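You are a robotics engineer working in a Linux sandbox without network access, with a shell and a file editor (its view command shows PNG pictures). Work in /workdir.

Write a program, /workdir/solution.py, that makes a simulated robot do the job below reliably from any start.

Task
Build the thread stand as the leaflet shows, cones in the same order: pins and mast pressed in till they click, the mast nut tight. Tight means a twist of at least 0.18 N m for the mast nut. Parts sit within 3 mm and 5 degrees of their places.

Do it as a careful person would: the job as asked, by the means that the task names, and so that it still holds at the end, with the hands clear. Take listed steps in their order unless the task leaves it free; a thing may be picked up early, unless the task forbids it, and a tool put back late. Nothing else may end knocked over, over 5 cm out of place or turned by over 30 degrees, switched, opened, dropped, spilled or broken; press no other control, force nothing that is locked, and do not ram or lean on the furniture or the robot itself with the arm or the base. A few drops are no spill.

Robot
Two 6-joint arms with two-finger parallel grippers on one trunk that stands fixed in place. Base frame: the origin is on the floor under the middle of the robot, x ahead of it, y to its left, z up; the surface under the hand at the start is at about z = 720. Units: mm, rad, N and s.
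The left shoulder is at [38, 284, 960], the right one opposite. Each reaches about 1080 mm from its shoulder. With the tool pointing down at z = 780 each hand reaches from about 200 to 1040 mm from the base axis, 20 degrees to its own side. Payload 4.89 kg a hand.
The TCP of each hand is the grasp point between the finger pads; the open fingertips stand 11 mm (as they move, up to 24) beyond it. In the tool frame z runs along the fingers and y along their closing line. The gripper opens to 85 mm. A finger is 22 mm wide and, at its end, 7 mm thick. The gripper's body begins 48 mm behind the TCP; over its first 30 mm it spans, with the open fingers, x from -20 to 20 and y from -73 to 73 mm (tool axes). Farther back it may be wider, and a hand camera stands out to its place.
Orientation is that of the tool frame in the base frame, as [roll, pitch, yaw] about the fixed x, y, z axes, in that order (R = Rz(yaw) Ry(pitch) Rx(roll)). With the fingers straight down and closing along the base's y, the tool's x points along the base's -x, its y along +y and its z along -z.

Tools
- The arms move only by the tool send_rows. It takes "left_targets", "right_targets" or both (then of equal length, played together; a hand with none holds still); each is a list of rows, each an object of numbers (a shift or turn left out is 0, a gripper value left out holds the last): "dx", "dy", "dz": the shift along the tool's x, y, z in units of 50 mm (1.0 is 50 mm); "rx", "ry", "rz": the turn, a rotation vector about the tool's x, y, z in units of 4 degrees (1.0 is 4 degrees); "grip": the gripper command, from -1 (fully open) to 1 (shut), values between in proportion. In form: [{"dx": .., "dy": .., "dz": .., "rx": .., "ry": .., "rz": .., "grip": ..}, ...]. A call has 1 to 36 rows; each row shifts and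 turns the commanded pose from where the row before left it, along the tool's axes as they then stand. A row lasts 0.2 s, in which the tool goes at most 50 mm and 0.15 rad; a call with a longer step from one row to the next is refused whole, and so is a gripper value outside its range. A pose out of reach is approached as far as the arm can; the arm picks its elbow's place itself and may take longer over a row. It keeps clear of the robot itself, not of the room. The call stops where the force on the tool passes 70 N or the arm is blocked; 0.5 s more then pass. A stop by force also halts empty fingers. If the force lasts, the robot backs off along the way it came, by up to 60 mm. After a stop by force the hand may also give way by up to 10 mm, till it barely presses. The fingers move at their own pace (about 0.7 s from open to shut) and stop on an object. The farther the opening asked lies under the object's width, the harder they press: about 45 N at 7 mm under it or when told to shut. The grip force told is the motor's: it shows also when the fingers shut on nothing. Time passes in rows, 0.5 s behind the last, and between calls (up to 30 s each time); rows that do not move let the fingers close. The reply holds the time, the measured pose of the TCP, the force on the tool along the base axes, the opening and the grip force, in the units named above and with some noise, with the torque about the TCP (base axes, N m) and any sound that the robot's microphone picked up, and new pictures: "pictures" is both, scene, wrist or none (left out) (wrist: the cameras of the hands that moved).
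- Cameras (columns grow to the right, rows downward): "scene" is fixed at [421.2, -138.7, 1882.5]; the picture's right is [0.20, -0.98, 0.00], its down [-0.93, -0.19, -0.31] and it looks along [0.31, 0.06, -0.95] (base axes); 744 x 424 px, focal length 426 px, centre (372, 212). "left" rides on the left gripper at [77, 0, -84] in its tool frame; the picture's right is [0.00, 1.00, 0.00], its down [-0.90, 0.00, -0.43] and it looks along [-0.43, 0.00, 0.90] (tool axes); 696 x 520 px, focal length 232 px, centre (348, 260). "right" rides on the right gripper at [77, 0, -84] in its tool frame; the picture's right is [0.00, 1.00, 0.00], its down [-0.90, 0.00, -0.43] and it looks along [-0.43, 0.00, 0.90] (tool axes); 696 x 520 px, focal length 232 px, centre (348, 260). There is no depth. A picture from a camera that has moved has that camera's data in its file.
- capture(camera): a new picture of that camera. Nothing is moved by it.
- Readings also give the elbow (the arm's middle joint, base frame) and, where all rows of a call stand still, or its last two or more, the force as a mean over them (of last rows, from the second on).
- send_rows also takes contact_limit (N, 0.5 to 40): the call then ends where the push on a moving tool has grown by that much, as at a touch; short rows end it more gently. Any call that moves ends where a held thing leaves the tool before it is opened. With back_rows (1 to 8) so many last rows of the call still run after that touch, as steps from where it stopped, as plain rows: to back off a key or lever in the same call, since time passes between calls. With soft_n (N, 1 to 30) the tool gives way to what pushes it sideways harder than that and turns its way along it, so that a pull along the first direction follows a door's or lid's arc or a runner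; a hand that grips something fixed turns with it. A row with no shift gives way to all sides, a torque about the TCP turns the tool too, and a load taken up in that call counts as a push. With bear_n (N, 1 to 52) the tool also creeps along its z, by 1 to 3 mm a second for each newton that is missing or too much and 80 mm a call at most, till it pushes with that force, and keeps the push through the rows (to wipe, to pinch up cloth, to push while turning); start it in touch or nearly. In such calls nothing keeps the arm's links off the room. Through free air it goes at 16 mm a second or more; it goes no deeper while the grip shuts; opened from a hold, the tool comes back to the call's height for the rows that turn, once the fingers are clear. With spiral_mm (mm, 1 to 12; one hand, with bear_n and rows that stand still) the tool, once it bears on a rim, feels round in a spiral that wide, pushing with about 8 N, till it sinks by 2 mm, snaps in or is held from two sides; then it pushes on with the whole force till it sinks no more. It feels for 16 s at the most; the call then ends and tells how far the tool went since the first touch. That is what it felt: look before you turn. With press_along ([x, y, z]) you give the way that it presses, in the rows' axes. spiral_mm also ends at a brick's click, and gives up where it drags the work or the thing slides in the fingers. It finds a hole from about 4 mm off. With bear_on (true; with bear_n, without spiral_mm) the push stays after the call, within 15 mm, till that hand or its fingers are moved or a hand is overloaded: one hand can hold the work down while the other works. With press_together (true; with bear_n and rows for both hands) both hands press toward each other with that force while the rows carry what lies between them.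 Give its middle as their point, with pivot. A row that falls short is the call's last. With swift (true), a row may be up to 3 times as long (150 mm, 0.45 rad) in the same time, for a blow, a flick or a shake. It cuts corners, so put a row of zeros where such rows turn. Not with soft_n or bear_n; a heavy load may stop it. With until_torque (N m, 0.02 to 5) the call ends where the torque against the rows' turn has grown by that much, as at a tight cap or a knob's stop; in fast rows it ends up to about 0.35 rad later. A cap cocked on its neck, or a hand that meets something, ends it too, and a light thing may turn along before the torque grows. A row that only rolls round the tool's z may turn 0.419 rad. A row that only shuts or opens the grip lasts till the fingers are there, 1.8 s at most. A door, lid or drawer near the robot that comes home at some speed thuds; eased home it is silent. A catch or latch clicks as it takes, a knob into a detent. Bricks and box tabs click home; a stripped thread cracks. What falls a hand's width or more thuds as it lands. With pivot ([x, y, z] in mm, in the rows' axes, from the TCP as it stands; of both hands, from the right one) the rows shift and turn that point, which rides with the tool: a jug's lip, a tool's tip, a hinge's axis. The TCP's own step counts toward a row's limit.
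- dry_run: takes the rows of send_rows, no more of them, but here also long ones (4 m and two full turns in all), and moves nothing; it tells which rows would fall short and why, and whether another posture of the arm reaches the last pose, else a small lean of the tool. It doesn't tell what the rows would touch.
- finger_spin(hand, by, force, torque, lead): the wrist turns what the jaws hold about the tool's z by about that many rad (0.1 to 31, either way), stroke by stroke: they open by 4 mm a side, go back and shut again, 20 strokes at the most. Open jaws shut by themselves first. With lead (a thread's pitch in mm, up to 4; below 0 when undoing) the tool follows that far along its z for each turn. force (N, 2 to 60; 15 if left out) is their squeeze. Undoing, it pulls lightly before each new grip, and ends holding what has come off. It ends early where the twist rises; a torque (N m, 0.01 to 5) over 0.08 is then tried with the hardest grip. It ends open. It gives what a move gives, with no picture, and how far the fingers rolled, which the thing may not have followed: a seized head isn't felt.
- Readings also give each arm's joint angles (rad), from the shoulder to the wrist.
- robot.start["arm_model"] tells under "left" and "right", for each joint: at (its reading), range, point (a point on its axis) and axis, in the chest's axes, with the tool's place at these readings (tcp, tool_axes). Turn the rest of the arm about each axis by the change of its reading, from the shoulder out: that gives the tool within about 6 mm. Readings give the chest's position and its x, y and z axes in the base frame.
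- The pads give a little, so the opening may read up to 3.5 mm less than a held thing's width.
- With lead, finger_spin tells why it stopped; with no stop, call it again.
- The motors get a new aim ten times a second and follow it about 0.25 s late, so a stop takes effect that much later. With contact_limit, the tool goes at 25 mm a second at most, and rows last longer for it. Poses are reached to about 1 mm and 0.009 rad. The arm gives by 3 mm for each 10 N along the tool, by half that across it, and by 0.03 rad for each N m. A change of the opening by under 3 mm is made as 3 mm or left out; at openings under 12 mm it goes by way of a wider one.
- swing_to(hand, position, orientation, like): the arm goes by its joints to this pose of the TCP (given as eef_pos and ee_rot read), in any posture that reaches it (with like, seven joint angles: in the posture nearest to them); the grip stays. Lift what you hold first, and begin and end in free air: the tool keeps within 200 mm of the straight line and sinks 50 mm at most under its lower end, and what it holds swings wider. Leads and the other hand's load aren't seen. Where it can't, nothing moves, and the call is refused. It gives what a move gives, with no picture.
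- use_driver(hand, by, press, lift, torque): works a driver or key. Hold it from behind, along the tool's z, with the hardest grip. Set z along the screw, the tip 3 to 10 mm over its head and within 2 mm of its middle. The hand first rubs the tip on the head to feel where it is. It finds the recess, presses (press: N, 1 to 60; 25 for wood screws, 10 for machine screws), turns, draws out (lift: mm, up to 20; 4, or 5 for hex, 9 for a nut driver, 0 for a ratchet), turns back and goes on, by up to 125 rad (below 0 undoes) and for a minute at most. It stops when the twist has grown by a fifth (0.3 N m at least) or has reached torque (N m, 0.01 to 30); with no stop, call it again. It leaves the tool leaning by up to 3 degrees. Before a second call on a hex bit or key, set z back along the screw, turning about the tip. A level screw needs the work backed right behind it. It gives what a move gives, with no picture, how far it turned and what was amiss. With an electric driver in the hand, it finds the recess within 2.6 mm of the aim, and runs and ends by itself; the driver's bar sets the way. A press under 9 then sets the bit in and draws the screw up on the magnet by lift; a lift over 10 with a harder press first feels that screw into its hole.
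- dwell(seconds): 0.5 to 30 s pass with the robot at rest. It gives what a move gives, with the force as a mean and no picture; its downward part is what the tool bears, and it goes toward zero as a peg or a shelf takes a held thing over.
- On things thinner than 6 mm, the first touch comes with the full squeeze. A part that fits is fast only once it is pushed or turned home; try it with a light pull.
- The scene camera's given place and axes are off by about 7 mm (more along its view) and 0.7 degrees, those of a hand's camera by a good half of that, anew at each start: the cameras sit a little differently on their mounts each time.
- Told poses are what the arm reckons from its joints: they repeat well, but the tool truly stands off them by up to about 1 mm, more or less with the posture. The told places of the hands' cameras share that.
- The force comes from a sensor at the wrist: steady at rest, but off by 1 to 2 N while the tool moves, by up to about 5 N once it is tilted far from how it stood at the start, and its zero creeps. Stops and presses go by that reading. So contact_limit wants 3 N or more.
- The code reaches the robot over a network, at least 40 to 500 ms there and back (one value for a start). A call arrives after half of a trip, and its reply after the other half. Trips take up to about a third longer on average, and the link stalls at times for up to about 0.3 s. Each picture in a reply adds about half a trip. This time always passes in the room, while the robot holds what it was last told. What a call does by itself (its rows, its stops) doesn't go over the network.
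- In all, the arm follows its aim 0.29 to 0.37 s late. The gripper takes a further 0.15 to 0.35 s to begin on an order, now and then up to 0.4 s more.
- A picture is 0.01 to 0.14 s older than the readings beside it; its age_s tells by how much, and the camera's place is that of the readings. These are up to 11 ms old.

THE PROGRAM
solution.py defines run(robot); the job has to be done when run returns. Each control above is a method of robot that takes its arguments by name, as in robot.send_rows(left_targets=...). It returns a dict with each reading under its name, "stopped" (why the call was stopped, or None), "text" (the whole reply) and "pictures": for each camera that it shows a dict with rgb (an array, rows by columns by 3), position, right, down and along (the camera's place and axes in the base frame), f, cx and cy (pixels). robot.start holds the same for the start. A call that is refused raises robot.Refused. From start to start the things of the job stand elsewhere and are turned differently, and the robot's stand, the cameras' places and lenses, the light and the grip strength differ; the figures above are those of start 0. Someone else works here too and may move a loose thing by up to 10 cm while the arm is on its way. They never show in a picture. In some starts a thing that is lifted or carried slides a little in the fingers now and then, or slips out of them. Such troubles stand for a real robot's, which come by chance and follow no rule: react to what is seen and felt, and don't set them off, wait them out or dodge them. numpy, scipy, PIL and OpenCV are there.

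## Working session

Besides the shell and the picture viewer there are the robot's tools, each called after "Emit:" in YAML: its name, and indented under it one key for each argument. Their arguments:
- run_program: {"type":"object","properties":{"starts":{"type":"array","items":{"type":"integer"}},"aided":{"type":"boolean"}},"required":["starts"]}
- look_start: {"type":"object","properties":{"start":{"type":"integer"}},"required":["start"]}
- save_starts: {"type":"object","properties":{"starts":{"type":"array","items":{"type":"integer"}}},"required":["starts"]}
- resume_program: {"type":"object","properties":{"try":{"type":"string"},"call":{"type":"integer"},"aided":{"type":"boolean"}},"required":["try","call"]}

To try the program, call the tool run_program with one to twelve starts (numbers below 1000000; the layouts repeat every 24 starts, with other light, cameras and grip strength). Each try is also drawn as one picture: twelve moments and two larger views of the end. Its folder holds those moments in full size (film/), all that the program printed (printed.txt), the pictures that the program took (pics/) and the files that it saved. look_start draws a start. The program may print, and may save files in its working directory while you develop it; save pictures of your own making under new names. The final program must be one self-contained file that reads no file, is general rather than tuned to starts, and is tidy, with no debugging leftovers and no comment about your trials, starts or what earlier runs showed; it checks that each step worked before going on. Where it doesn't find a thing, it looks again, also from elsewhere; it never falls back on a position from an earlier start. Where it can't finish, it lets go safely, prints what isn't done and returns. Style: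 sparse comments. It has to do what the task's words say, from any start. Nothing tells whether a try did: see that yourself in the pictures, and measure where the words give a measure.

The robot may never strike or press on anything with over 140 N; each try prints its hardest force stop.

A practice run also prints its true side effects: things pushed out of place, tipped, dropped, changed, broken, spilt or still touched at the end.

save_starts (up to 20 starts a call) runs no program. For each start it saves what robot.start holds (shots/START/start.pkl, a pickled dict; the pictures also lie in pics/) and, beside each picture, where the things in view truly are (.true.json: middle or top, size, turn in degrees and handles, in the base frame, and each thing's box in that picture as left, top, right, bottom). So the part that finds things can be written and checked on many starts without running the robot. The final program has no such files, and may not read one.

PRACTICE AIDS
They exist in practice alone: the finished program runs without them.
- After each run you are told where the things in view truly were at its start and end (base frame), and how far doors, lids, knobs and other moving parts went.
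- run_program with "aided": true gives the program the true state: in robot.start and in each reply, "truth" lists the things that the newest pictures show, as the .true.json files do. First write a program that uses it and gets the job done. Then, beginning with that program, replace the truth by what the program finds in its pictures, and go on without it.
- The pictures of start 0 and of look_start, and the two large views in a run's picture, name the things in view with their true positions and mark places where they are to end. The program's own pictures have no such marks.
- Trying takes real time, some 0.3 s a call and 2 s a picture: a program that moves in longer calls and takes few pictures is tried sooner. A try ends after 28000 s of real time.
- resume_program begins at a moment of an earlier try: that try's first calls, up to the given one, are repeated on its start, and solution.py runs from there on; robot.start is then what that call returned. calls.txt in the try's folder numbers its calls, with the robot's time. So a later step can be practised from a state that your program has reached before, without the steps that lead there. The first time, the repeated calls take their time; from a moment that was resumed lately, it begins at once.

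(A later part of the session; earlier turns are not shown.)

```bash
cd /workdir && cat src/e_plan.py
```

```text
# ---------------------------------------------------------------- planning

@dataclass(eq=False)
class Grip:
    width: float  # between the pads
    floor: float  # how far down the part the fingertips reach, from its underside
    leans: tuple  # of the hand against the part's axis, in degrees
    turn: float = 0.0  # the hand's yaw against the part's
    pinch: float = 13.0  # how far under its width the jaws are sent
    give: float = 4.0  # how far the part and the pads yield
    cost: float = 0.0
    shift: float = 0.0  # off the middle of a bar

    @property
    def opening(self):
        return self.width + (12 if self.width > 50 else 20)


@dataclass
class Way:
    """How an arm can hold a part where it stands."""
    cost: float
    arm: Arm = None
    part: Thing = None
    hold: tuple = None  # grip and lean
    q: np.ndarray = None


@dataclass
class Seat:
    level: float  # of the part's underside over the table
    entry: float  # how far the part slides on or in
    hover: float  # the height over the seat at which it is brought
    caught: float  # the height under which it must have found its way


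LEANS = (0, 10, 20, 30, 40, 50, 58, 66)
GRIPS = {
    BASE: [Grip(26, 27, (0,), ACROSS)],
    PIN: [Grip(10, 48, LEANS + (76, 100, 125)), Grip(10, 28, (50, 66, 90), cost=2),
          Grip(10, 66, (50, 66, 90), cost=2), Grip(10, 0, (90, 125), cost=4)],
    PAD: [Grip(56, -3, (0, 10, 20, 30, 50), pinch=8, give=9)],
    HOLDER: [Grip(24, 25.5, LEANS), Grip(40, 4, (45, 60, 90, 135), cost=4)],
    CONE: [Grip(29.5, 101.5, LEANS), Grip(49, 55, (50, 66, 90, 120), give=6, cost=4)],
    MAST: [Grip(18, 150, (45, 55, 66)), Grip(10, 150, (45, 55, 66), ACROSS, cost=3),
           Grip(18, 110, (90, 125), cost=3), Grip(18, 170, (90, 125), cost=6), Grip(18, 30, (55, 90), cost=6)],
    GUIDE: [Grip(22, -6, (0, 10, 20, 30, 40), ACROSS),
            *[Grip(22, -6, (0, 30), ACROSS, cost=6, shift=y) for y in (-130, -70, 70, 130)]],
    NUT: [Grip(27.6, 3, (0, 10, 20, 30, 40, 50)), Grip(27.6, -3, (90,), cost=3)],
}
SEATS = {PIN: Seat(6, 12, 44, 8), PAD: Seat(18, 78, 92, 25), HOLDER: Seat(25, 71, 85, 16),
         CONE: Seat(25, 71, 85, 16), MAST: Seat(18.5, 26, 58, 18), GUIDE: Seat(233.5, 21, 35, 4), NUT: Seat(243.5, 11, 22, 14)}


def holds_for(kind):
    return [(grip, np.radians(lean)) for grip in GRIPS[kind]
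            for lean in sorted({s * lean for lean in grip.leans for s in (1, -1)})]


def pitch_of(part, yaw):
    """How far the part's axis is tipped towards the heading."""
    return np.arctan2(heading(yaw) @ part.axis, part.axis[2])


def closing_line(part, grip):
    """The line along which the jaws must close, or None if any level one will do."""
    if not part.kind.round:
        return part.R @ heading(grip.turn + np.pi / 2)
    return unit(np.cross(UP, part.axis)) if abs(part.axis[2]) < 0.98 else None


def squared_up(part, grip, yaw):
    """The yaw nearest to this one at which the pads lie flat on the part."""
    line = closing_line(part, grip)
    return yaw if line is None else yaw + wrap(np.arctan2(-line[0], line[1]) - yaw, np.pi)


def as_held(part, grip, arm):
    """The part in the tool's frame, once the jaws have centred it."""
    local, side = part.seen_from(arm.p, arm.R), np.array([0, 1.0, 0])
    along = max(grip.floor, 0) + 11
    axis = unit(local.axis * (1 - side))
    return Thing(part.kind, local.at(0, 0, along) * (1 - side) - along * axis,
                 np.c_[np.cross(side, axis), side, axis] @ spin(-grip.turn), part.colour)


def holding(arm, place, yaw, height):
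    """The pose that holds the arm's load at this height over a place."""
    if not place.kind.round or not place.upright:
        yaw = squared_up(place, arm.hold[0], yaw)
    lean = np.arctan2(-arm.held.axis[0], -arm.held.axis[2])
    q = np.array([0, 0, 0, yaw, wrap(lean - pitch_of(place, yaw))])
    return moved(q, place.p + height * UP - tool_axes(q) @ arm.held.p)


def backed_off(q, distance):
    """Away from a grasp, such that the camera keeps a clear view of the part."""
    return np.where(q[..., 4:] > 0, moved(q, distance * UP), withdrawn(q, distance))


class Bench:
    """What is known to stand on the table."""

    def __init__(self):
        self.z, self.wall, self.things = 720.0, np.inf, []
        self.seats = []  # the parts still to be mounted, as they are to stand, in their order
        self.failed = []  # poses at which something went wrong

    def all(self, kind):
        return [thing for thing in self.things if thing.kind is kind]

    def one(self, kind):
        return next(iter(self.all(kind)), None)

    def loose(self, kind):
        return [thing for thing in self.all(kind) if not thing.mounted]

    def fill(self, seat):
        self.seats.remove(seat)
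        self.things.append(seat)

    def put(self, thing, found):
        """Notes where the thing was found; what it carries goes along."""
        for rider in self.things + self.seats:
            if rider.on is thing:
                self.put(rider, rider.seen_from(thing.p, thing.R).carried(found.p, found.R))
        thing.p, thing.R = found.p, found.R

    def having(self, things):
        bench = copy.copy(self)
        bench.things = things
        return bench

    def ground(self, points, margin=0.0):
        """The level of what lies under the points."""
        level = np.full(points.shape[:-1], self.z)
        for thing in self.things:
            if thing.kind in FLAT or thing.kind is PAD and thing.mounted:
                near = apart(points, thing.p) < thing.kind.radius + margin
                local = (points[near] - thing.p) @ thing.R
                for piece in thing.kind.pieces:
                    top = thing.p[2] + piece.high[0, 2]
                    level[near] = np.maximum(level[near], (piece.beside(local) < margin) * top)
        return level

    def rest(self, part, posture, xy, yaw):
        """A part like this one, let down over xy till it lies as low as it can."""
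        turns = np.array([spin(yaw) @ pitched(slope) @ posture for slope in np.radians(np.arange(-24, 24.1, 0.5))])
        half = UP * part.kind.height / 2
        points = np.einsum("sij,nj->sni", turns, part.kind.skin - half) + np.r_[xy, 0]
        levels = (self.ground(points, -3) - points[..., 2]).max(1)
        k = levels.argmin()
        return Thing(part.kind, np.r_[xy, levels[k]] - turns[k] @ half, turns[k], part.colour)

    def spheres(self, arm, q, width, load=None):
        links, local = arm.links(q), hand_spheres(width)
        if load is not None:
            points = load.to_world(load.kind.skin)
            local = np.r_[local, np.c_[points, np.zeros(len(points))]]
        hand = q[..., None, :3] + np.einsum("...ij,kj->...ki", links["axes"], local[:, :3])
        fore = [links["bend"] + (links["elbow"] - links["bend"]) * s for s in np.linspace(0, 0.6, 5)]
        limb = np.stack([(links["wrist"] + links["bend"]) / 2, links["bend"] - 30 * links["link"],
                         fore[0] + links["outward"] * 60, *[point + links["outward"] * 127 for point in fore]], -2)
        return np.concatenate([hand, limb], -2), np.r_[local[:, 3], np.full(limb.shape[-2], 52)]

    def clearance(self, arm, q, width, load=None):
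        """Empty fingertips may come down on the table and on flat things; the rest of the arm may not."""
        centres, radii = self.spheres(arm, q, width, load)
        radii = np.broadcast_to(radii, centres.shape[:-1])
        tips = (radii < 10) & (load is None)
        gaps = np.minimum(np.where(tips, np.inf, centres[..., 2] - self.z), self.wall - centres[..., 0])
        for thing in self.things:
            near = ((centres - thing.p) ** 2).sum(-1) < (thing.kind.radius + radii + 40) ** 2
            least = np.where(tips[near] & (thing.kind in FLAT), radii[near] + 3, -np.inf)
            gaps[near] = np.minimum(gaps[near], np.maximum(thing.distance(centres[near]), least))
        return (gaps - radii).min(-1)

    def rate(self, arm, path, width):
        """The cost of working along paths of poses, each from the pose path[0]."""
        links, q = arm.links(path), path[0]
        ok = links["ok"].all(0) & (abs(links["roll"]).max(0) < MAX_ROLL - 0.08) & (abs(q[..., 4]) < 1.4)
        gap = np.full(ok.shape, -1.0)
        gap[ok] = self.clearance(arm, path[:, ok], width).min(0)
        cost = (np.maximum(24 - gap, 0) / 10) ** 2 + (np.maximum(links["stretch"].max(0) - 780, 0) / 20) ** 2
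        cost += 2 * abs(q[..., 4]) + 0.1 * abs(links["roll"][0])
        for failed in self.failed:
            cost += 3 * np.exp(-(((q - failed) / [50, 50, 50, 0.5, 0.4]) ** 2).sum(-1))
        return np.where(gap > 2, cost, np.inf)

    def grasp_poses(self, part, grip, yaws, leans):
        """Poses by lean and yaw in which the part's axis runs across the pads, and which of them reach it."""
        lean, pitch = np.array(leans)[:, None, None], pitch_of(part, yaws)[:, None]
        q = np.zeros((len(leans), len(yaws), 5))
        q[..., 3], q[..., 4:] = yaws, wrap(lean - pitch)
        axes = tool_axes(q)
        depth = 8.8 * np.clip(lean / 0.8, -1, 1) * abs(np.cos(lean))
        depth += np.clip(grip.width / 3, 6, 13) * np.sign(lean) * step_up(abs(lean), 0.8, 1.6)
        tip = part.at(0, grip.shift, 0) + part.axis * (grip.floor + 11 * abs(np.sin(lean)))
        tip = tip + depth * (heading(yaws) * np.cos(pitch) - UP * np.sin(pitch))
        q[..., :3] = tip - fingertip(grip.width) * axes[..., 2]
        points = q[..., None, :3] + np.einsum("...ij,kj->...ki", axes, finger_points(grip.width))
        others = self.having([t for t in self.things if t.kind is not PEDESTAL or apart(t.p, part.p) > 6])
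        lift = np.maximum(others.ground(points, 1.5) + 1 - points[..., 2], 0).max(-1)
        q[..., 2] += lift
        taken = part.at(0, grip.shift, min(grip.floor + 11, part.kind.height))
        return q, (lift == 0) | (points[..., 2].min(-1) + lift < taken[2] - 2.2)

    def rise(self, part):
        """How far the part must go straight up to come free."""
        threaded = any(t.kind in PRESSED and t.mounted and apart(t.p, part.p) < 8 for t in self.things)
        return SEATS[part.kind].hover if part.kind in PRESSED or threaded and part.kind in SEATS else 20

    def ways(self, arm, part, holds, placing=False):
        """The best way for each of the holds."""
        around = self.having([t for t in self.things if t is not part and not (t.mounted and apart(t.p, part.p) < 6)])
        rise, ways = self.rise(part), []
        for grip, group in itertools.groupby(holds, key=lambda hold: hold[0]):
            leans, line = [lean for _, lean in group], closing_line(part, grip)
            yaws = arm.bearing(part.p) + np.radians(np.arange(-180, 181, 12))
            askew = 0 * yaws
            if line is not None:
                askew = np.repeat(np.radians((-28, -14, 0, 14, 28) if part.kind.round and not placing else (0,)), 3)
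                yaws = squared_up(part, grip, arm.bearing(part.p)) + askew + np.resize((-np.pi, 0, np.pi), len(askew))
            q, ok = self.grasp_poses(part, grip, yaws, leans)
            away = withdrawn(q, self.way_out(part)) if placing else backed_off(q, 70)
            path = np.stack([q, moved(q, UP * rise / 2), moved(q, UP * rise), (q + away) / 2, away])
            cost = around.rate(arm, path, grip.opening) + grip.cost + 20 * askew ** 2
            if part.mounted:
                ok &= (abs(q[..., 4]) < {NUT: 0.01, PAD: 0.6}.get(part.kind, 1.4)) & (grip.shift == 0)
            cost[~ok | (line is not None and abs(line[2]) > 0.6)] = np.inf
            ways += [Way(c.min(), arm, part, (grip, lean), poses[c.argmin()]) for c, poses, lean in zip(cost, q, leans)]
        return ways

    @staticmethod
    def way_out(part):
        return {MAST: 45, NUT: 22}.get(part.kind, 30)

    def transfer(self, arms, parts, places):
        """The cheapest pair of ways, to take and to give, that brings a part to a place of its colour."""
        best, holds = (Way(np.inf), Way(np.inf)), holds_for(parts[0].kind)
        for arm in arms:
            takes = [way for part in parts for way in self.ways(arm, part, holds) if way.cost < np.inf]
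            usable = [hold for hold in holds if any(take.hold == hold for take in takes)]
            gives = [way for place in places for way in self.ways(arm, place, usable, True)]
            pairs = [(a, b) for a in takes for b in gives if a.hold == b.hold and a.part.colour == b.part.colour]
            best = min([best] + pairs, key=total_cost)
        return best

    def free_spots(self, part, views):
        """Places on the bare table where the part can be put down."""
        plan = Plan((self.one(BASE).p[0] - 80, 0), (230, 420), 10.0)
        room = np.min([t.distance(plan.level(self.z + 3)) for t in self.things if t is not part], 0)
        room = np.minimum(room, 100) * (cv2.erode(plan.blend(views, bareness, self.z), np.ones((5, 5))) > 0.6)
        bias = 0.04 * apart(plan.xy, np.array([600, 0])) + 0.03 * apart(plan.xy, part.p)
        for posture in part.kind.postures[:2]:
            half_x, half_y, _ = np.ptp(part.kind.skin @ posture.T, axis=0) / 2
            yaws = (0,) if posture is STANDING else np.radians((0, 45, 90, 135) if part.kind is GUIDE else (90, 180, 270))
            for yaw in yaws:
                shape = plan.stencil(half_x + 20, boxed(half_x + 5, half_y + 5), yaw) > 0.3
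                least = cv2.erode(room, shape.astype(np.uint8), borderValue=0)
                for xy, _ in plan.peaks(np.where(least > 25, least + 50 - bias, 0), 1, 90, 10 // len(yaws)):
                    yield self.rest(part, posture, xy, yaw)

    def vantage(self, arm, point, direction, nearest):
        """The way to look down at the point from that side, from as near as is safe."""
        height, yaw, tilt = np.meshgrid(nearest + np.array([0, 50, 110, 180, 260]),
                                        arm.bearing(point) + np.radians(np.arange(-150, 151, 30)),
                                        (-0.6, -0.3, 0, 0.3, 0.6), indexing="ij")
        sight = height[..., None] * (UP + 0.45 * heading(direction))
        q = np.concatenate([point + sight, np.stack([yaw, tilt], -1)], -1)
        axes = tool_axes(q)
        q[..., :3] -= axes @ CAMERA
        x, y, z = np.moveaxis(np.einsum("...ij,...i->...j", axes, -sight), -1, 0)
        cost = self.rate(arm, q[None], 85) + height / 60 + 0.5 * abs(yaw - arm.bearing(point))
        line = point + sight[..., None, :] * np.linspace(0.15, 0.8, 14)[:, None]
        cost += 4 * (np.min([t.distance(line) for t in self.things], 0).min(-1) < 6)
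        cost[(x < -0.45 * z) | (x > 0.1 * z) | (abs(y) > 0.8 * z) | (q[..., 2] < self.z + 70)] = np.inf
        best = np.unravel_index(cost.argmin(), cost.shape)
        return Way(cost[best], arm, q=q[best])

    def climb(self, arm, q, level):
        """Up from q till the hand is that high over the table, drawing in where the arm is too short."""
        centres, radii = self.spheres(arm, q, arm.width)
        rise = max(self.z + level - (centres[:, 2] - radii).min(), 0)
        poses, inward = [q], -heading(arm.bearing(q))
        for _ in range(int(np.ceil(rise / 30))):
            q = moved(q, UP * rise / np.ceil(rise / 30))
            for _ in range(40):
                if arm.links(q)["stretch"] < MAX_STRETCH - 4:
                    break
                q = moved(q, 4 * inward)
            poses.append(q)
        return poses

    def route(self, arm, goal, width):
        """A free way for an empty hand: the corners up and across, the corners down, and its least clearance."""
        best = (np.inf,)
        for level, pull in itertools.product((150, 200, 290), (0, 80, 200)):
            out, down = self.climb(arm, arm.aim, level), self.climb(arm, goal, level)[::-1]
            across = [moved(q, -pull * heading(arm.bearing(q))) for q in (out[-1], down[0]) if pull]
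            corners = out + across + down
            poses = np.concatenate([between(a, b, 14, 0.07) for a, b in zip(corners, corners[1:])])
            if arm.links(poses)["ok"][5:].all():
                gaps = self.clearance(arm, poses, width)
                cost = (np.maximum(30 - gaps, 0) ** 2).sum() + 1e4 * (gaps < 1).sum() + 8 * len(poses)
                if cost < best[0]:
                    passing = gaps[2:-2].min(initial=np.inf)
                    best = (cost, out[1:] + across + down[:1], down[1:], passing)
        if best[0] == np.inf:
            raise Trouble(f"the {arm.side} arm has no free way to where it is needed")
        return best[1:]

    def low_route(self, arm, goal, cell=25.0):
        """The corners of a way that keeps the load low and clear of everything, and its least clearance."""
        rise = round((goal[2] - arm.aim[2]) / cell)
        line = np.r_[[arm.aim], between(arm.aim, moved(goal, -UP * rise * cell), cell, 0.12)]
        aside = heading(np.arctan2(*(goal - arm.aim)[1::-1]) + np.pi / 2)
        floors = list(range(min(rise, 0) - 4, max(rise, 0) + 8))
        q = line[:, None, None] + [[np.r_[cell * (j * aside + k * UP), 0, 0] for k in floors] for j in range(-7, 8)]
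        heights = q[..., 2] + (tool_axes(q)[..., 2, :] @ arm.held.to_world(arm.held.kind.skin).T).min(-1) - self.z
        gaps, open_ = np.full(heights.shape, -99.0), arm.links(q)["ok"] & (heights > 0)
        gaps[open_] = self.clearance(arm, q[open_], arm.width, arm.held)
        cost = 1 + abs(heights) / 40 + (np.maximum(30 - gaps, 0) / 6) ** 2 + 500 * (gaps < 6)
        nodes = cheapest_path(q * [1, 1, 1, 200, 200], cost, (0, 7, floors.index(0)), (len(line) - 1, 7, floors.index(rise)))
        return q[nodes][1:], gaps[nodes][1:-1].min(initial=np.inf)


def cheapest_path(points, cost, start, goal):
    """The indices of the path through a lattice that costs least, at this cost per length."""
    cells, edges = np.indices(cost.shape).reshape(3, -1).T, []
    for step in itertools.product((-1, 0, 1), repeat=3):
        a = cells[((cells + step >= 0) & (cells + step < cost.shape)).all(1)]
        a, b = tuple(a.T), tuple((a + step).T)
        edges.append([(norm(points[a] - points[b], axis=1) + 0.1) * (cost[a] + cost[b]),
                      np.ravel_multi_index(a, cost.shape), np.ravel_multi_index(b, cost.shape)])
    weights, a, b = (np.concatenate(column) for column in zip(*edges))
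    onward = dijkstra(coo_matrix((weights, (a, b))), indices=np.ravel_multi_index(goal, cost.shape),
                      return_predecessors=True)[1]
    path = [np.ravel_multi_index(start, cost.shape)]
    while onward[path[-1]] >= 0:
        path.append(onward[path[-1]])
    return np.unravel_index(path, cost.shape)


def cheapest(ways):
    return min(ways, key=lambda way: way.cost, default=Way(np.inf))


def total_cost(ways):
    return sum(way.cost for way in ways)
```

```bash
cd /workdir && sed -n 1,330p src/f_job.py
```

```text
# ---------------------------------------------------------------- the job

# Poses of the left hand, z over the table; the right hand mirrors them.
STATIONS = ((640, 430, 340, 0, 0), (620, 110, 340, 0, 0), (800, 90, 340, 0, 0), (830, 400, 340, 0, 0),
            (930, 480, 340, 2.7, -0.35), (930, 160, 340, 2.5, -0.35))
MORE_STATIONS = ((500, 200, 340, 0, 0), (740, 260, 340, 0, 0), (700, 600, 340, 0, 0), (900, 330, 340, 2.6, -0.2))
HOME = (480, 600, 370, 0, 0)
CHECK_POSES = ((0, 0, 210), (0, 0.45, 180), (1.5, 0.1, 180), (2.6, 0, 220), (-1.5, 0.1, 180), (-0.3, -0.25, 180))
BENEATH = {HOLDER: (PIN_TOP, SEATS[PIN].level), MAST: (SOCKET, 0),
           GUIDE: (MAST, SEATS[MAST].level), NUT: (GUIDE, SEATS[GUIDE].level)}
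NUT_TORQUE = 0.3
PATIENCE, SEARCHES = 30, 4  # steps without a part being mounted, and searches in vain


class Hands:
    """Moving, looking, taking and putting down."""

    def __init__(self, robot):
        self.robot, self.bench = robot, Bench()
        self.arms = [Arm(robot, side) for side in ("left", "right")]
        self.duds = []  # places where a part was sought or gripped in vain

    def move(self, arm, *corners, **options):
        """Returns whether the hand touched something."""
        stopped = arm.follow(*corners, **options)
        if stopped and "as much as was asked" not in stopped: note("stop", stopped[:90], arm.p, arm.force)  #DEV
        if arm.held and not arm.gripping():
            arm.wait(1)
            if not arm.gripping():
                lost, arm.held = arm.load(), None
                note("LOST", lost, lost.p, arm.width, arm.squeeze, arm.reply.get("heard"))  #DEV
                raise Trouble(f"the {lost} slipped out of the fingers")
        if stopped and "contact_limit" not in options:
            raise Trouble(f"the {arm.side} arm was stopped: {stopped}")
        return bool(stopped)

    def station(self, arm, pose):
        return moved(np.array(pose) * [1, arm.sign, 1, arm.sign, 1], self.bench.z * UP)

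    def park(self, *arms):
        for arm in arms:
            if norm(arm.p - self.station(arm, HOME)[:3]) > 20:
                across, down, gap = self.bench.route(arm, self.station(arm, HOME), arm.width)
                self.cross(arm, across + down, gap)

    def cross(self, arm, corners, gap, **options):
        """Follows a planned way, feeling along it if it is tight."""
        if gap < 3: note("tight route", gap, arm.q, corners[-1])  #DEV
        if gap < -8 or self.move(arm, *corners, **options, **({"contact_limit": 8} if gap < 0 else {})):
            raise Trouble(f"something is in the way of the {arm.side} arm")
        arm.aim[:3] = arm.p

    def travel(self, arm, goal, width):
        """Takes an empty hand to a place over the goal; returns the corners of the way down."""
        self.park(*[other for other in self.arms if other is not arm])
        across, down, gap = self.bench.route(arm, goal, max(width, arm.width))
        self.cross(arm, across, gap)
        if abs(width - arm.width) > 3:
            arm.jaws(width)
        return down or [goal]

    def go(self, arm, goal, width=85):
        self.move(arm, *self.travel(arm, goal, width))

    def carry(self, arm, goal):
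        self.cross(arm, *self.bench.low_route(arm, goal), step=26)

    def look(self, arm):
        return View(arm.picture(), arm)

    def look_from(self, arm, q):
        self.go(arm, q)
        return self.look(arm)

    def locate(self, thing, view):
        """Refits a thing that should be in view, or what carries it."""
        bench, thing = self.bench, thing.on or thing
        found, match = fit([view], thing, blockers=[t for t in bench.things if t.on is thing])
        note("locate", thing, found.p - thing.p, wrap(found.yaw - thing.yaw) * 100, match)  #DEV
        if thing.kind is BASE and match < 0.65:
            found = find_slab(BASE, [view], Plan(thing.p[:2], (340, 340), 4.0), thing.p[2])
            if found and mismatch(found, thing) > 6:
                bench.put(thing, found)
                raise Trouble("the base has moved")
        elif match > 0.4 and mismatch(found, thing) < 25:
            bench.put(thing, found)
        else:
            if thing.kind in PARTS:
                bench.things.remove(thing)
            raise Trouble(f"the {thing} is not where it was")

    def grasp(self, way):
        bench, arm, part, (grip, lean) = self.bench, way.arm, way.part, way.hold
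        bench.failed.append(way.q)
        down = self.travel(arm, backed_off(way.q, 70), grip.opening)
        self.locate(part, self.look(arm))
        self.move(arm, *down)
        self.locate(part, self.look(arm))
        yaw = way.q[3] if part.kind.round else squared_up(part, grip, way.q[3])
        q = bench.grasp_poses(part, grip, np.array([yaw]), [lean])[0][0, 0]
        self.move(arm, backed_off(q, 55))
        arm.idle_force = arm.force
        if self.move(arm, q, contact_limit=6):
            if norm(arm.p - q[:3]) > 3.5:
                self.move(arm, backed_off(q, 70))
                raise Trouble(f"the hand met something on its way to the {part}")
            self.relax(arm)
        arm.jaws(max(grip.width - grip.pinch, 0))
        arm.shut_width = arm.width
        note("grasp", part, arm.side, q, arm.p - q[:3], arm.width, arm.squeeze, arm.force)  #DEV
        if not (arm.gripping() and -grip.give < arm.width - grip.width < 2.5):
            arm.jaws(grip.opening)
            self.move(arm, backed_off(q, 70))
            if part.kind in PARTS:
                bench.things.remove(part)
                self.duds.append(part.middle)
            raise Trouble(f"the fingers did not close on the {part}")
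        bench.failed.pop()

    def pick(self, way):
        arm, part = way.arm, way.part
        self.grasp(way)
        arm.held, arm.hold = as_held(part, way.hold[0], arm), way.hold
        self.bench.things.remove(part)
        self.move(arm, moved(arm.aim, UP * self.bench.rise(part)))
        arm.clicked = False

    def lower(self, arm, place):
        """Lowers the load till it touches; returns its height over the place."""
        self.move(arm, moved(arm.aim, UP * (place.p[2] - arm.load().p[2] - 2)), contact_limit=5)
        note("lower", arm.load().p - place.p, arm.force, arm.clicked)  #DEV
        return arm.load().p[2] - place.p[2]

    def push(self, arm, force):
        """Pushes down till the force has grown by that much, unless a click has been heard."""
        if not arm.clicked:
            self.move(arm, moved(arm.aim, -UP * (12 + force / 2)), step=2, contact_limit=force)
            note("push", arm.p, arm.force, arm.clicked)  #DEV

    def feel_in(self, arm):
        """Searches in a spiral; returns whether the load found its way."""
        self.relax(arm)
        stopped = arm.send([{"dz": 0.0}] * 3, bear_n=9, spiral_mm=5, press_along=(-arm.R[2]).tolist())
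        note("spiral", arm.reply.get(f"the {arm.side} tool went since the first touch"), arm.force, str(stopped)[:70], arm.clicked)  #DEV
        arm.sync()
        self.relax(arm)
        return "sank" in str(stopped)

    def relax(self, arm):
        """Takes the push off the work."""
        for _ in range(3):
            push = arm.force[2] - arm.idle_force[2]
            if push < 3:
                break
            self.move(arm, moved(arm.aim, UP * push / 2.2))
        arm.sync()

    def release(self, arm, part):
        arm.held = None
        self.relax(arm)
        arm.jaws(arm.hold[0].width + 12)
        self.move(arm, withdrawn(arm.aim, self.bench.way_out(part)))

    def put_down(self, way):
        arm, spot = way.arm, way.part
        self.carry(arm, holding(arm, spot, way.q[3], 25))
        arm.idle_force = arm.force
        self.lower(arm, spot)
        self.bench.things.append(spot)
        self.release(arm, spot)


class Stocktaker(Hands):
    """Finding out where everything is, at the start and after a mishap."""

    def __init__(self, robot):
        super().__init__(robot)
        self.base = Thing(BASE, np.zeros(3))
        self.bench.seats = [
            Thing(kind, np.array([0.0, y, SEATS[kind].level]), colour=colour * (kind is CONE), on=self.base, mounted=True)
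            for kind in PARTS for y, colour in zip((0,) if kind in (MAST, GUIDE, NUT) else PLACES, CONE_ORDER)]
        self.views, self.stock = [], []  # the last survey in which all was accounted for, and what it showed
        self.strays, self.futile = [], 0  # parts found again, and searches in a row that left one missing

    def sweep(self, arm, stations):
        return [self.look_from(arm, self.station(arm, pose)) for pose in stations]

    def survey(self, stations=STATIONS):
        return [view for arm in self.arms for view in self.sweep(arm, stations)]

    def check_camera(self, arm):
        """Surveys the arm's side and calibrates its camera on the guide."""
        z, views = self.bench.z, self.sweep(arm, STATIONS)
        table = Plan((700, 0), (250, 400), 10).level(z)
        arm.table_colour = np.median([np.median(v.sample(v.rgb, table)[v.shows(table)], 0) for v in views[:4]], 0)
        guide = find_guide(views, Plan(), z + 18) or find_guide(self.sweep(arm, MORE_STATIONS), Plan(), z + 18)
        if guide is None:
            raise Trouble("the guide was not found")
        bearing = arm.bearing(guide.p)
        spot = (arm.shoulder + heading(bearing) * min(apart(guide.p, arm.shoulder), 740))[:2]
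        self.go(arm, np.r_[spot, z + 340, bearing, 0])
        close = []
        for yaw, tilt, height in CHECK_POSES:
            self.move(arm, np.r_[spot, z + height, bearing + yaw, tilt])
            close.append(self.look(arm))
        self.move(arm, np.r_[spot, z + 340, bearing, 0])
        arm.camera_fix, eyelets = calibrate(close, guide)
        arm.table = eyelets - 28
        for view in views:
            view.refresh()
        self.views += views
        note("camera", arm.side, arm.camera_fix, arm.table)  #DEV
        dev.pickle.dump({a.side: (a.camera_fix, a.table or 720, a.table_colour) for a in self.arms}, open("cal.pkl", "wb"))  #DEV

    def missing(self):
        """The seats for which no part is known."""
        parts = [t for kind in PARTS for t in self.bench.loose(kind)] + [arm.held for arm in self.arms if arm.held]
        names, seats = [str(part) for part in parts], []
        for seat in self.bench.seats:
            if str(seat) in names:
                names.remove(str(seat))
            else:
                seats.append(seat)
        return seats

    def take_stock(self):
        """Finds the kit as it is laid out at the start."""
        bench = self.bench
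        bench.z = np.mean([arm.table for arm in self.arms])
        self.find_kit(self.views)
        if self.missing() or not bench.one(LEAFLET):
            self.find_kit(self.views + self.survey(MORE_STATIONS))
        if not (bench.one(BASE) and bench.one(RACK)):
            self.views = self.survey()
            raise Trouble("the base or the rack was not found")
        self.remember(self.views)

    def find_kit(self, views):
        bench, z, coarse, fine = self.bench, self.bench.z, Plan(cell=4.0), Plan()
        base, rack = find_slab(BASE, views, coarse, z), find_slab(RACK, views, coarse, z)
        bench.things = []
        if not (base and rack):
            return
        bench.put(self.base, base)
        bench.things += [self.base, rack] + self.rack_places(PIN, rack) + self.rack_places(MAST, rack)
        leaflet = find_leaflet(views, coarse, z, base)
        for kind in (PAD, HOLDER, CONE, NUT):
            for part in find_upright(kind, views, fine, z + 18 * (kind is PAD)):
                printed = leaflet and leaflet.distance(part.p) < 10
                twice = any(apart(t.p, part.p) < 25 for t in bench.things if t.kind in PARTS)
                if str(part) in map(str, self.missing()) and not (printed or twice):
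                    bench.things.append(part)
        bench.things += pad_board(bench.all(PAD), z)
        guide = find_guide(views, fine, z + 18)
        if guide:
            guide = fit(nearest(views, guide.p), guide, (3, 2, 1.5))[0]
            bench.things += [guide, Thing(CRADLE, guide.at(0, 0, -18), guide.R)]
            bench.things += [Thing(TRESTLE, guide.at(0, y, -18), guide.R) for y in (-82, 82)]
        bench.wall = max([t.p[0] + 45 for t in bench.things] + [leaflet.p[0] + 150 if leaflet else rack.p[0] + 200])
        bench.things += [leaflet] if leaflet else []

    @staticmethod
    def rack_places(kind, rack):
        holes = {PIN: RACK_PINS, MAST: (RACK_MAST,)}.get(kind, ())
        return [Thing(kind, rack.at(0, y, RACK_FLOOR), rack.R, on=rack) for y in holes]

    def remember(self, views):
        self.views, self.stock = views, [copy.copy(thing) for thing in self.bench.things]
        note("stock", [(str(t), t.p[:2].round()) for t in self.stock if t.kind in PARTS + (BASE,) and not t.mounted], "missing", list(map(str, self.missing())))  #DEV

    def review(self):
        """Looks the table over again, and searches for the parts that are not where they were."""
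        bench, views = self.bench, self.survey()
        for thing in list(bench.things):
            if thing.kind in PARTS + (BASE, RACK) and not thing.on:
                blockers = [t for t in bench.things if t.kind in PARTS and t is not thing]
                found, match = fit(nearest(views, thing.middle), thing, blockers=blockers)
                if thing.kind in PARTS:
                    if match < 0.25:
                        note("pruned", thing, thing.p, match)  #DEV
                        bench.things.remove(thing)
                elif match > 0.6:
                    bench.put(thing, found)
                else:
                    bench.put(thing, find_slab(thing.kind, views, Plan(cell=4.0), bench.z) or thing)
        for seat in self.missing():
            self.seek(seat, views, self.views)
        if self.missing():
            more = self.survey(MORE_STATIONS)
            for seat in self.missing():
                self.seek(seat, more, [])
        self.futile = self.futile + 1 if self.missing() else 0
        if not self.missing():
            self.remember(views)

    def berths(self, wanted):
        """The holes and posts into or onto which a part like this may have fallen."""
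        bench = self.bench
        places = self.rack_places(wanted.kind, bench.one(RACK))
        if wanted.kind is bench.seats[0].kind:
            places += [Thing(s.kind, s.p, s.R, wanted.colour, s.on) for s in bench.seats if s.kind is wanted.kind]
        return [place for place in places if all(apart(place.p, t.p) > 6 for t in bench.all(wanted.kind))]

    def seek(self, wanted, views, earlier):
        bench = self.bench
        known = [t for t in bench.things if t.kind in PARTS + (LEAFLET,)]
        gone = [t for t in self.stock if t.kind in PARTS and not any(
            k.kind is t.kind and norm(k.p - t.p) < 4 for k in known)]
        news = [view.news(old, gone, known) for view, old in itertools.zip_longest(views, earlier)]
        guesses = guess_strays(wanted, news, bench) + [(0.2, place) for place in self.berths(wanted)]
        guesses, leads = sorted(guesses, key=lambda g: -g[0]), []
        while guesses:
            score, spot = guesses[0][0], guesses[0][1].middle
            near = [guess for _, guess in guesses if apart(guess.middle, spot) < 35]
            guesses = [g for g in guesses if g[1] not in near]
            part, match = recognise(near, nearest(views, spot), bench)
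            leads.append(((score + 2 * match) * 0.5 ** sum(apart(spot, dud) < 35 for dud in self.duds), part, near))
        leads.sort(key=lambda lead: -lead[0])
        note("guesses", wanted, [(p.middle.round(), round(float(s), 2)) for s, p, _ in leads[:6]])  #DEV
        best, found = 0.3, None
        for _, part, near in leads[:3]:
            part, match = recognise(near, self.inspect(part), bench)
            note("recognised", part, part.middle, part.axis.round(2).tolist(), match, bool(part.on))  #DEV
            if match > best:
                best, found = match, part
            if best > 0.45:
                break
            self.duds.append(near[0].middle)
```

```bash
cd /workdir && sed -n 331,640p src/f_job.py; cat x_inject.py; cat t28.py
```

```text
        if found:
            self.adopt(found)

    def inspect(self, thing):
        """Close views of a thing from three sides."""
        height = max(150, 0.7 * np.ptp(thing.kind.skin, axis=0).max())
        rounds = [[self.bench.vantage(arm, thing.middle, arm.bearing(thing.p) + turn, height)
                   for turn in (np.pi, 1.2, -1.2)] for arm in self.arms]
        ways = min(rounds, key=lambda ways: sum(min(way.cost, 30) for way in ways))
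        return [self.look_from(way.arm, way.q) for way in ways if way.cost < np.inf]

    def adopt(self, part):
        """A part that only needs to lie on its seat may stay if it is found there."""
        for seat in self.bench.seats:
            if str(seat) == str(part) and part.kind in (PAD, HOLDER, CONE, GUIDE) and mismatch(part, seat) < 4:
                return self.bench.fill(seat)
        self.bench.things.append(part)
        self.strays.append(part)


class Job(Stocktaker):
    def __init__(self, robot):
        super().__init__(robot)
        self.doubt = False
        self.attempts = 0  # at mounting the part in hand
        self.prepared_for = None

    def seats_for(self, kind):
        return [seat for seat in self.bench.seats if seat.kind is kind]

    # ---- mounting

    def approach(self, way):
        """Brings the load just over its seat, aiming at what it has to go on or in."""
        arm, seat, yaw = way.arm, way.part, way.q[3]
        fitting = SEATS[seat.kind]
        side = heading(yaw + np.pi / 2)
        aside = 45 * side * np.sign(side @ (arm.shoulder - seat.p)) * (seat.kind in (HOLDER, GUIDE))
        self.carry(arm, moved(holding(arm, seat, yaw, fitting.hover), aside))
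        view = self.look(arm)
        self.locate(seat, view)
        nudge = (0, 1, -1)[self.attempts - 1] * (4 if seat.kind in PRESSED else 1.5)
        place = Thing(seat.kind, seat.p + heading(yaw) * nudge, seat.R)
        if seat.kind in BENEATH:
            kind, level = BENEATH[seat.kind]
            expected = Thing(kind, seat.p + UP * (level - fitting.level), seat.R)
            found, match = fit([view], expected, (5, 3, 2, 1.5), leeway=(3, 3, 1))
            note("under", expected, found.p - expected.p, match)  #DEV
            if match > 0.55 and apart(found.p, expected.p) < 5:
                place.p = place.p + found.p - expected.p
        self.move(arm, holding(arm, place, yaw, fitting.hover))
        arm.idle_force = arm.force
        if not self.move(arm, holding(arm, place, yaw, fitting.entry + 5), contact_limit=5):
            arm.settle(place.p, arm.held.p)

    def insert(self, arm, seat):
        """Lets the load down. A pin or the mast may have slid in the fingers, so for them the click counts."""
        fitting, pressed = SEATS[seat.kind], seat.kind in PRESSED
        felt = False
        for again in (False, True):
            caught = self.lower(arm, seat) < fitting.caught or felt and pressed
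            if pressed:
                self.push(arm, 20 if caught else 14)
            if caught or pressed and arm.clicked:
                return
            if not again:
                felt = self.feel_in(arm)
        height = arm.load().p[2] - seat.p[2]
        self.move(arm, moved(arm.aim, UP * (fitting.hover - height)))
        raise Trouble(f"the {seat} stuck {height:.0f} mm over its place")

    def press(self, seat):
        """Presses a pin or the mast home with shut fingertips; returns whether it is home."""
        top, ways = seat.at(0, 0, seat.kind.height), []
        for arm in self.arms:
            yaws = arm.bearing(top) + np.radians(np.arange(-180, 181, 12))
            q = np.array([np.r_[top + UP * fingertip(0), yaw, 0] for yaw in yaws])
            others = self.bench.having([t for t in self.bench.things if apart(t.p, top) > 6 or t.kind is BASE])
            cost = others.rate(arm, np.stack([q, moved(q, 20 * UP)]), 0)
            ways.append(Way(cost.min(), arm, q=q[cost.argmin()]))
        way = cheapest(ways)
        if way.cost == np.inf:
            return False
        arm = way.arm
        self.go(arm, moved(way.q, 20 * UP), 0)
        arm.settle(top)
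        arm.clicked = False
        touched = self.move(arm, moved(arm.aim, -25 * UP), contact_limit=5)
        if touched:
            self.push(arm, 36)
            self.push(arm, 12)
        home = touched and (arm.clicked or abs(arm.p[2] - way.q[2]) < 1.2)
        self.move(arm, moved(way.q, 20 * UP))
        return home

    def screw(self, arm, way, most, **options):
        """Turns the nut till the twist rises; returns how far the fingers rolled and why they stopped."""
        rolled, stopped = 0.0, None
        while not stopped and rolled < most:
            reply = arm.read(self.robot.finger_spin(hand=arm.side, by=12 * way, force=20, lead=float(way), **options))
            rolled, stopped = rolled + max(abs(reply["fingers rolled"]), 1), reply["stopped"]
            note("spin", arm.p, arm.q[3], rolled, stopped, reply.get("heard"))  #DEV
        arm.sync()
        return rolled, str(stopped)

    def tighten(self, arm):
        """Returns whether the nut ran down its whole thread and came tight; if not, it is undone."""
        arm.held = None
        rolled, stopped = self.screw(arm, 1, 70, torque=NUT_TORQUE)
        tight = rolled > 25 and "rose to the torque" in stopped
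        if not tight:
            self.screw(arm, -1, 44)
        return tight

    def mount(self, arm):
        bench, kind = self.bench, arm.held.kind
        seats = [seat for seat in self.seats_for(bench.seats[0].kind) if str(seat) == str(arm.held)]
        way = cheapest(w for seat in seats for w in bench.ways(arm, seat, [arm.hold], True))
        self.attempts += 1
        if way.cost == np.inf or self.attempts > 3:
            return self.get_rid(arm)
        seat = way.part
        bench.failed.append(way.q)
        try:
            self.approach(way)
            self.insert(arm, seat)
        except Trouble:
            if not (kind in PRESSED and arm.clicked):
                raise
        bench.failed.pop()
        home = self.tighten(arm) if kind is NUT else arm.clicked
        standing = Thing(kind, seat.p, seat.R, seat.colour, self.base)
        bench.things.append(standing)
        self.release(arm, seat)
        if kind in PRESSED:
            home = home or self.press(seat)
        elif kind is not NUT:
            bench.things.remove(standing)
            found, match = fit([self.look(arm)], seat, (4, 2.5, 1.5))
            note("verify", seat, found.p - seat.p, wrap(found.yaw - seat.yaw) * 100, match)  #DEV
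            home = match > 0.45 and apart(found.p, seat.p) < 4.5
        if not home:
            raise Trouble(f"the {seat} is not home")
        bench.things = [thing for thing in bench.things if thing is not standing]
        bench.fill(seat)

    # ---- making room and reach

    def get_rid(self, arm):
        spots = self.bench.free_spots(arm.load(), self.views)
        way = cheapest(w for spot in spots for w in self.bench.ways(arm, spot, [arm.hold], True))
        if way.cost == np.inf:
            raise Trouble(f"there is no room to put the {arm.held} down")
        self.put_down(way)

    def set_aside(self, part, later, worth=np.inf):
        """Moves a part to a free spot from which it can be taken to its seat later, if that costs less than worth."""
        later, options = later.having([t for t in later.things if t is not part]), []
        for spot in self.bench.free_spots(part, self.views):
            there = self.bench.transfer(self.arms, [part], [spot])
            if total_cost(there) < np.inf:
                onward = total_cost(later.transfer(self.arms, [spot], self.seats_for(part.kind)))
                if onward < worth:
                    options.append((total_cost(there) + onward + 8 * needs_standing(spot), there))
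        if options:
            cost, (take, give) = min(options, key=lambda option: option[0])
            note("aside", part, give.part.p, cost, take.arm.side, take.q, give.q)  #DEV
            self.pick(take)
            self.attempts = 0
            self.put_down(give)
        return bool(options)

    def make_room(self, part):
        """Moves the loose part that is most in the way of taking this one."""
        bench = self.bench
        others = [t for kind in PARTS for t in bench.loose(kind) if t is not part]
        cleared = bench.having([t for t in bench.things if t not in others])
        way = cheapest(w for arm in self.arms for w in cleared.ways(arm, part, holds_for(part.kind)))
        if way.cost == np.inf or not others:
            return False
        path = np.stack([way.q, backed_off(way.q, 70)])
        other = min(others, key=lambda t: bench.having([t]).clearance(way.arm, path, way.hold[0].opening).min())
        note("make room", other)  #DEV
        return self.set_aside(other, bench)

    def draw_base_near(self):
        """Slides the base a little if no hand could stand upright over the mast."""
        base, bench = self.base, self.bench
        others = [t for t in bench.things if t is not base and t.on is not base]
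        rim = base.to_world(BASE.skin)

        def stretch(shift):
            top = base.p + shift + UP * 294
            return min(arm.links(np.r_[top, arm.bearing(top), 0])["stretch"] for arm in self.arms)

        if stretch(0) < MAX_STRETCH - 1.5:
            return False
        shifts = sorted((np.array([x, y, 0]) for x in range(-120, 1, 4) for y in range(-120, 121, 4)), key=norm)
        shift = next((s for s in shifts
                      if stretch(s) < MAX_STRETCH - 8 and min(t.distance(rim + s).min() for t in others) > 6), None)
        way = cheapest(w for arm in self.arms for w in bench.ways(arm, base, holds_for(BASE)))
        note("drag", shift, way.cost)  #DEV
        if shift is None or way.cost == np.inf:
            return False
        arm = way.arm
        self.grasp(way)
        self.move(arm, moved(arm.aim, shift * (1 + 2 / norm(shift))), step=6)
        self.move(arm, arm.q)
        arm.jaws(44)
        self.move(arm, backed_off(arm.aim, 70))
        bench.put(base, Thing(BASE, base.p + shift, base.R))
        self.doubt = True
        return True

    def clear_ahead(self, kind):
        """Moves a part now if it would be hard to get at once the stand is built up."""
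        bench = self.bench
        before = [seat for seat in bench.seats if PARTS.index(seat.kind) < PARTS.index(kind)]
        later = bench.having([t for t in bench.things if t.mounted or all(t.kind is not s.kind for s in before)] + before)
        for part in bench.loose(kind) if before else ():
            cost = total_cost(later.transfer(self.arms, [part], self.seats_for(kind)))
            if cost > 9:
                return self.set_aside(part, later, cost - 4)
        return False

    # ---- deciding

    def next_part(self):
        bench, kind = self.bench, self.bench.seats[0].kind
        for seat in self.missing():
            if seat.kind is kind:
                raise Trouble(f"the {seat} was not found")
        if self.prepared_for is not kind:
            if self.draw_base_near() or self.clear_ahead(GUIDE) or self.clear_ahead(NUT):
                return
            self.prepared_for = kind
        parts = [part for part in bench.loose(kind) if part in self.strays][:1] or bench.loose(kind)
        take, give = bench.transfer(self.arms, parts, self.seats_for(kind))
        note("====", kind.name, take.cost, give.cost, take.arm and take.arm.side, take.q, give.q)  #DEV
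        part = take.part or parts[0]
        if (take.part is None or needs_standing(part)) and self.set_aside(part, bench):
            return
        if take.part is None:
            if self.make_room(part):
                return
            bench.things.remove(part)
            self.duds.append(part.middle)
            raise Trouble(f"the {part} is out of reach")
        self.pick(take)
        self.attempts = 0

    def step(self):
        for arm in self.arms:
            if arm.table is None:
                return self.check_camera(arm)
            if arm.held:
                return self.mount(arm)
        if not self.stock:
            self.take_stock()
        elif self.doubt:
            self.review()
        else:
            return self.next_part()
        self.doubt = False

    def build(self):
        """Works till the stand is built or nothing helps any more; returns what last went wrong."""
        idle, trouble = 0, None
        while self.bench.seats and idle < PATIENCE and self.futile < SEARCHES:
            left = len(self.bench.seats)
            try:
                self.step()
            except Trouble as caught:
                note("TROUBLE", caught)  #DEV
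                trouble, self.doubt = caught, True
            if len(self.bench.seats) < left:
                idle, self.doubt = 0, False
            else:
                idle += 1
        return trouble

    def let_go(self):
        for arm in self.arms:
            try:
                if arm.held:
                    self.get_rid(arm)
                self.park(arm)
            except Trouble as trouble:
                print(f"The {arm.side} hand could not withdraw: {trouble}.")


def run(robot):
    robot = dev.Rec(robot)  #DEV
    global REC; REC = robot  #DEV
    job = Job(robot)
    trouble = job.build()
    job.let_go()
    if job.bench.seats:
        print(f"Not finished: {trouble}. Still to mount: {', '.join(map(str, job.bench.seats))}.")
        robot.capture(camera="scene")  #DEV
import os, random
START=int(os.getcwd().split('start')[-1]); RNG=random.Random(START)
PLANS=[({PIN:.75},15),({PAD:.5,HOLDER:.7},7),({CONE:.5,MAST:1,GUIDE:1,NUT:1},0)]
ODDS,STOP=PLANS[START%3]; LIMIT=2100
_carry=Hands.carry; LAST=[None]
def carry(self,arm,goal):
    key=len(self.bench.seats)
    if RNG.random()<ODDS.get(arm.held.kind,0)*(1 if key!=LAST[0] else .15):
        LAST[0]=key
        corners=[arm.aim,*self.bench.low_route(arm,goal)[0]]
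        poses=np.concatenate([between(a,b,26) for a,b in zip(corners,corners[1:])])[:36]
        k=RNG.randrange(max(len(poses)-2,1)); rows=arm.rows(poses[:k+4]); rows[k]['grip']=1-(arm.hold[0].width+6)/42.5
        note('INJECT',arm.held,arm.held.carried(poses[min(k+1,len(poses)-1),:3],tool_axes(poses[min(k+1,len(poses)-1)])).p)
        arm.send(rows); arm.wait(1); arm.shut_width=99
        self.move(arm,arm.aim)
    _carry(self,arm,goal)
Hands.carry=carry
_step=Job.step
class Done(Exception): pass
def step(self):
    if len(self.bench.seats)<=STOP and STOP or REC.clock>LIMIT: raise Done
    _step(self)
Job.step=step
_run=run
def run(robot):
    try: _run(robot)
    except Done: print('stopped')
import sys,glob,re
for d in sorted(glob.glob(f'/workdir/runs/{sys.argv[1]}*'),key=lambda d:int(d.split('start')[-1])):
    if len(sys.argv)>2 and d.split('start')[-1] not in sys.argv[2:]: continue
    print('==',d.split('/')[-1]); last=None
    for l in open(d+'/notes.txt'):
        w=l.split(); k=w[2] if len(w)>2 else ''
        if k not in('INJECT','LOST','TROUBLE','recognised','aside','make','pruned','tight','drag','stop') or 'slipped out' in l: continue
        if k=='LOST' and last=='INJECT' or k=='stop' and 'left the tool' in l: continue
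        last=k; l=re.sub(r'\s+',' ',l.strip()); l=re.sub(r'(\d{2,})\.\d*',r'\1',l).replace('[ ','[').replace(' ]',']').replace('recognised','rec').replace('TROUBLE the','!!').replace(' False','')
        if k=='aside': l=l[:l.index(']')+12]
        print(' ',re.sub(r' t\d+','',l,1)[:110])
```

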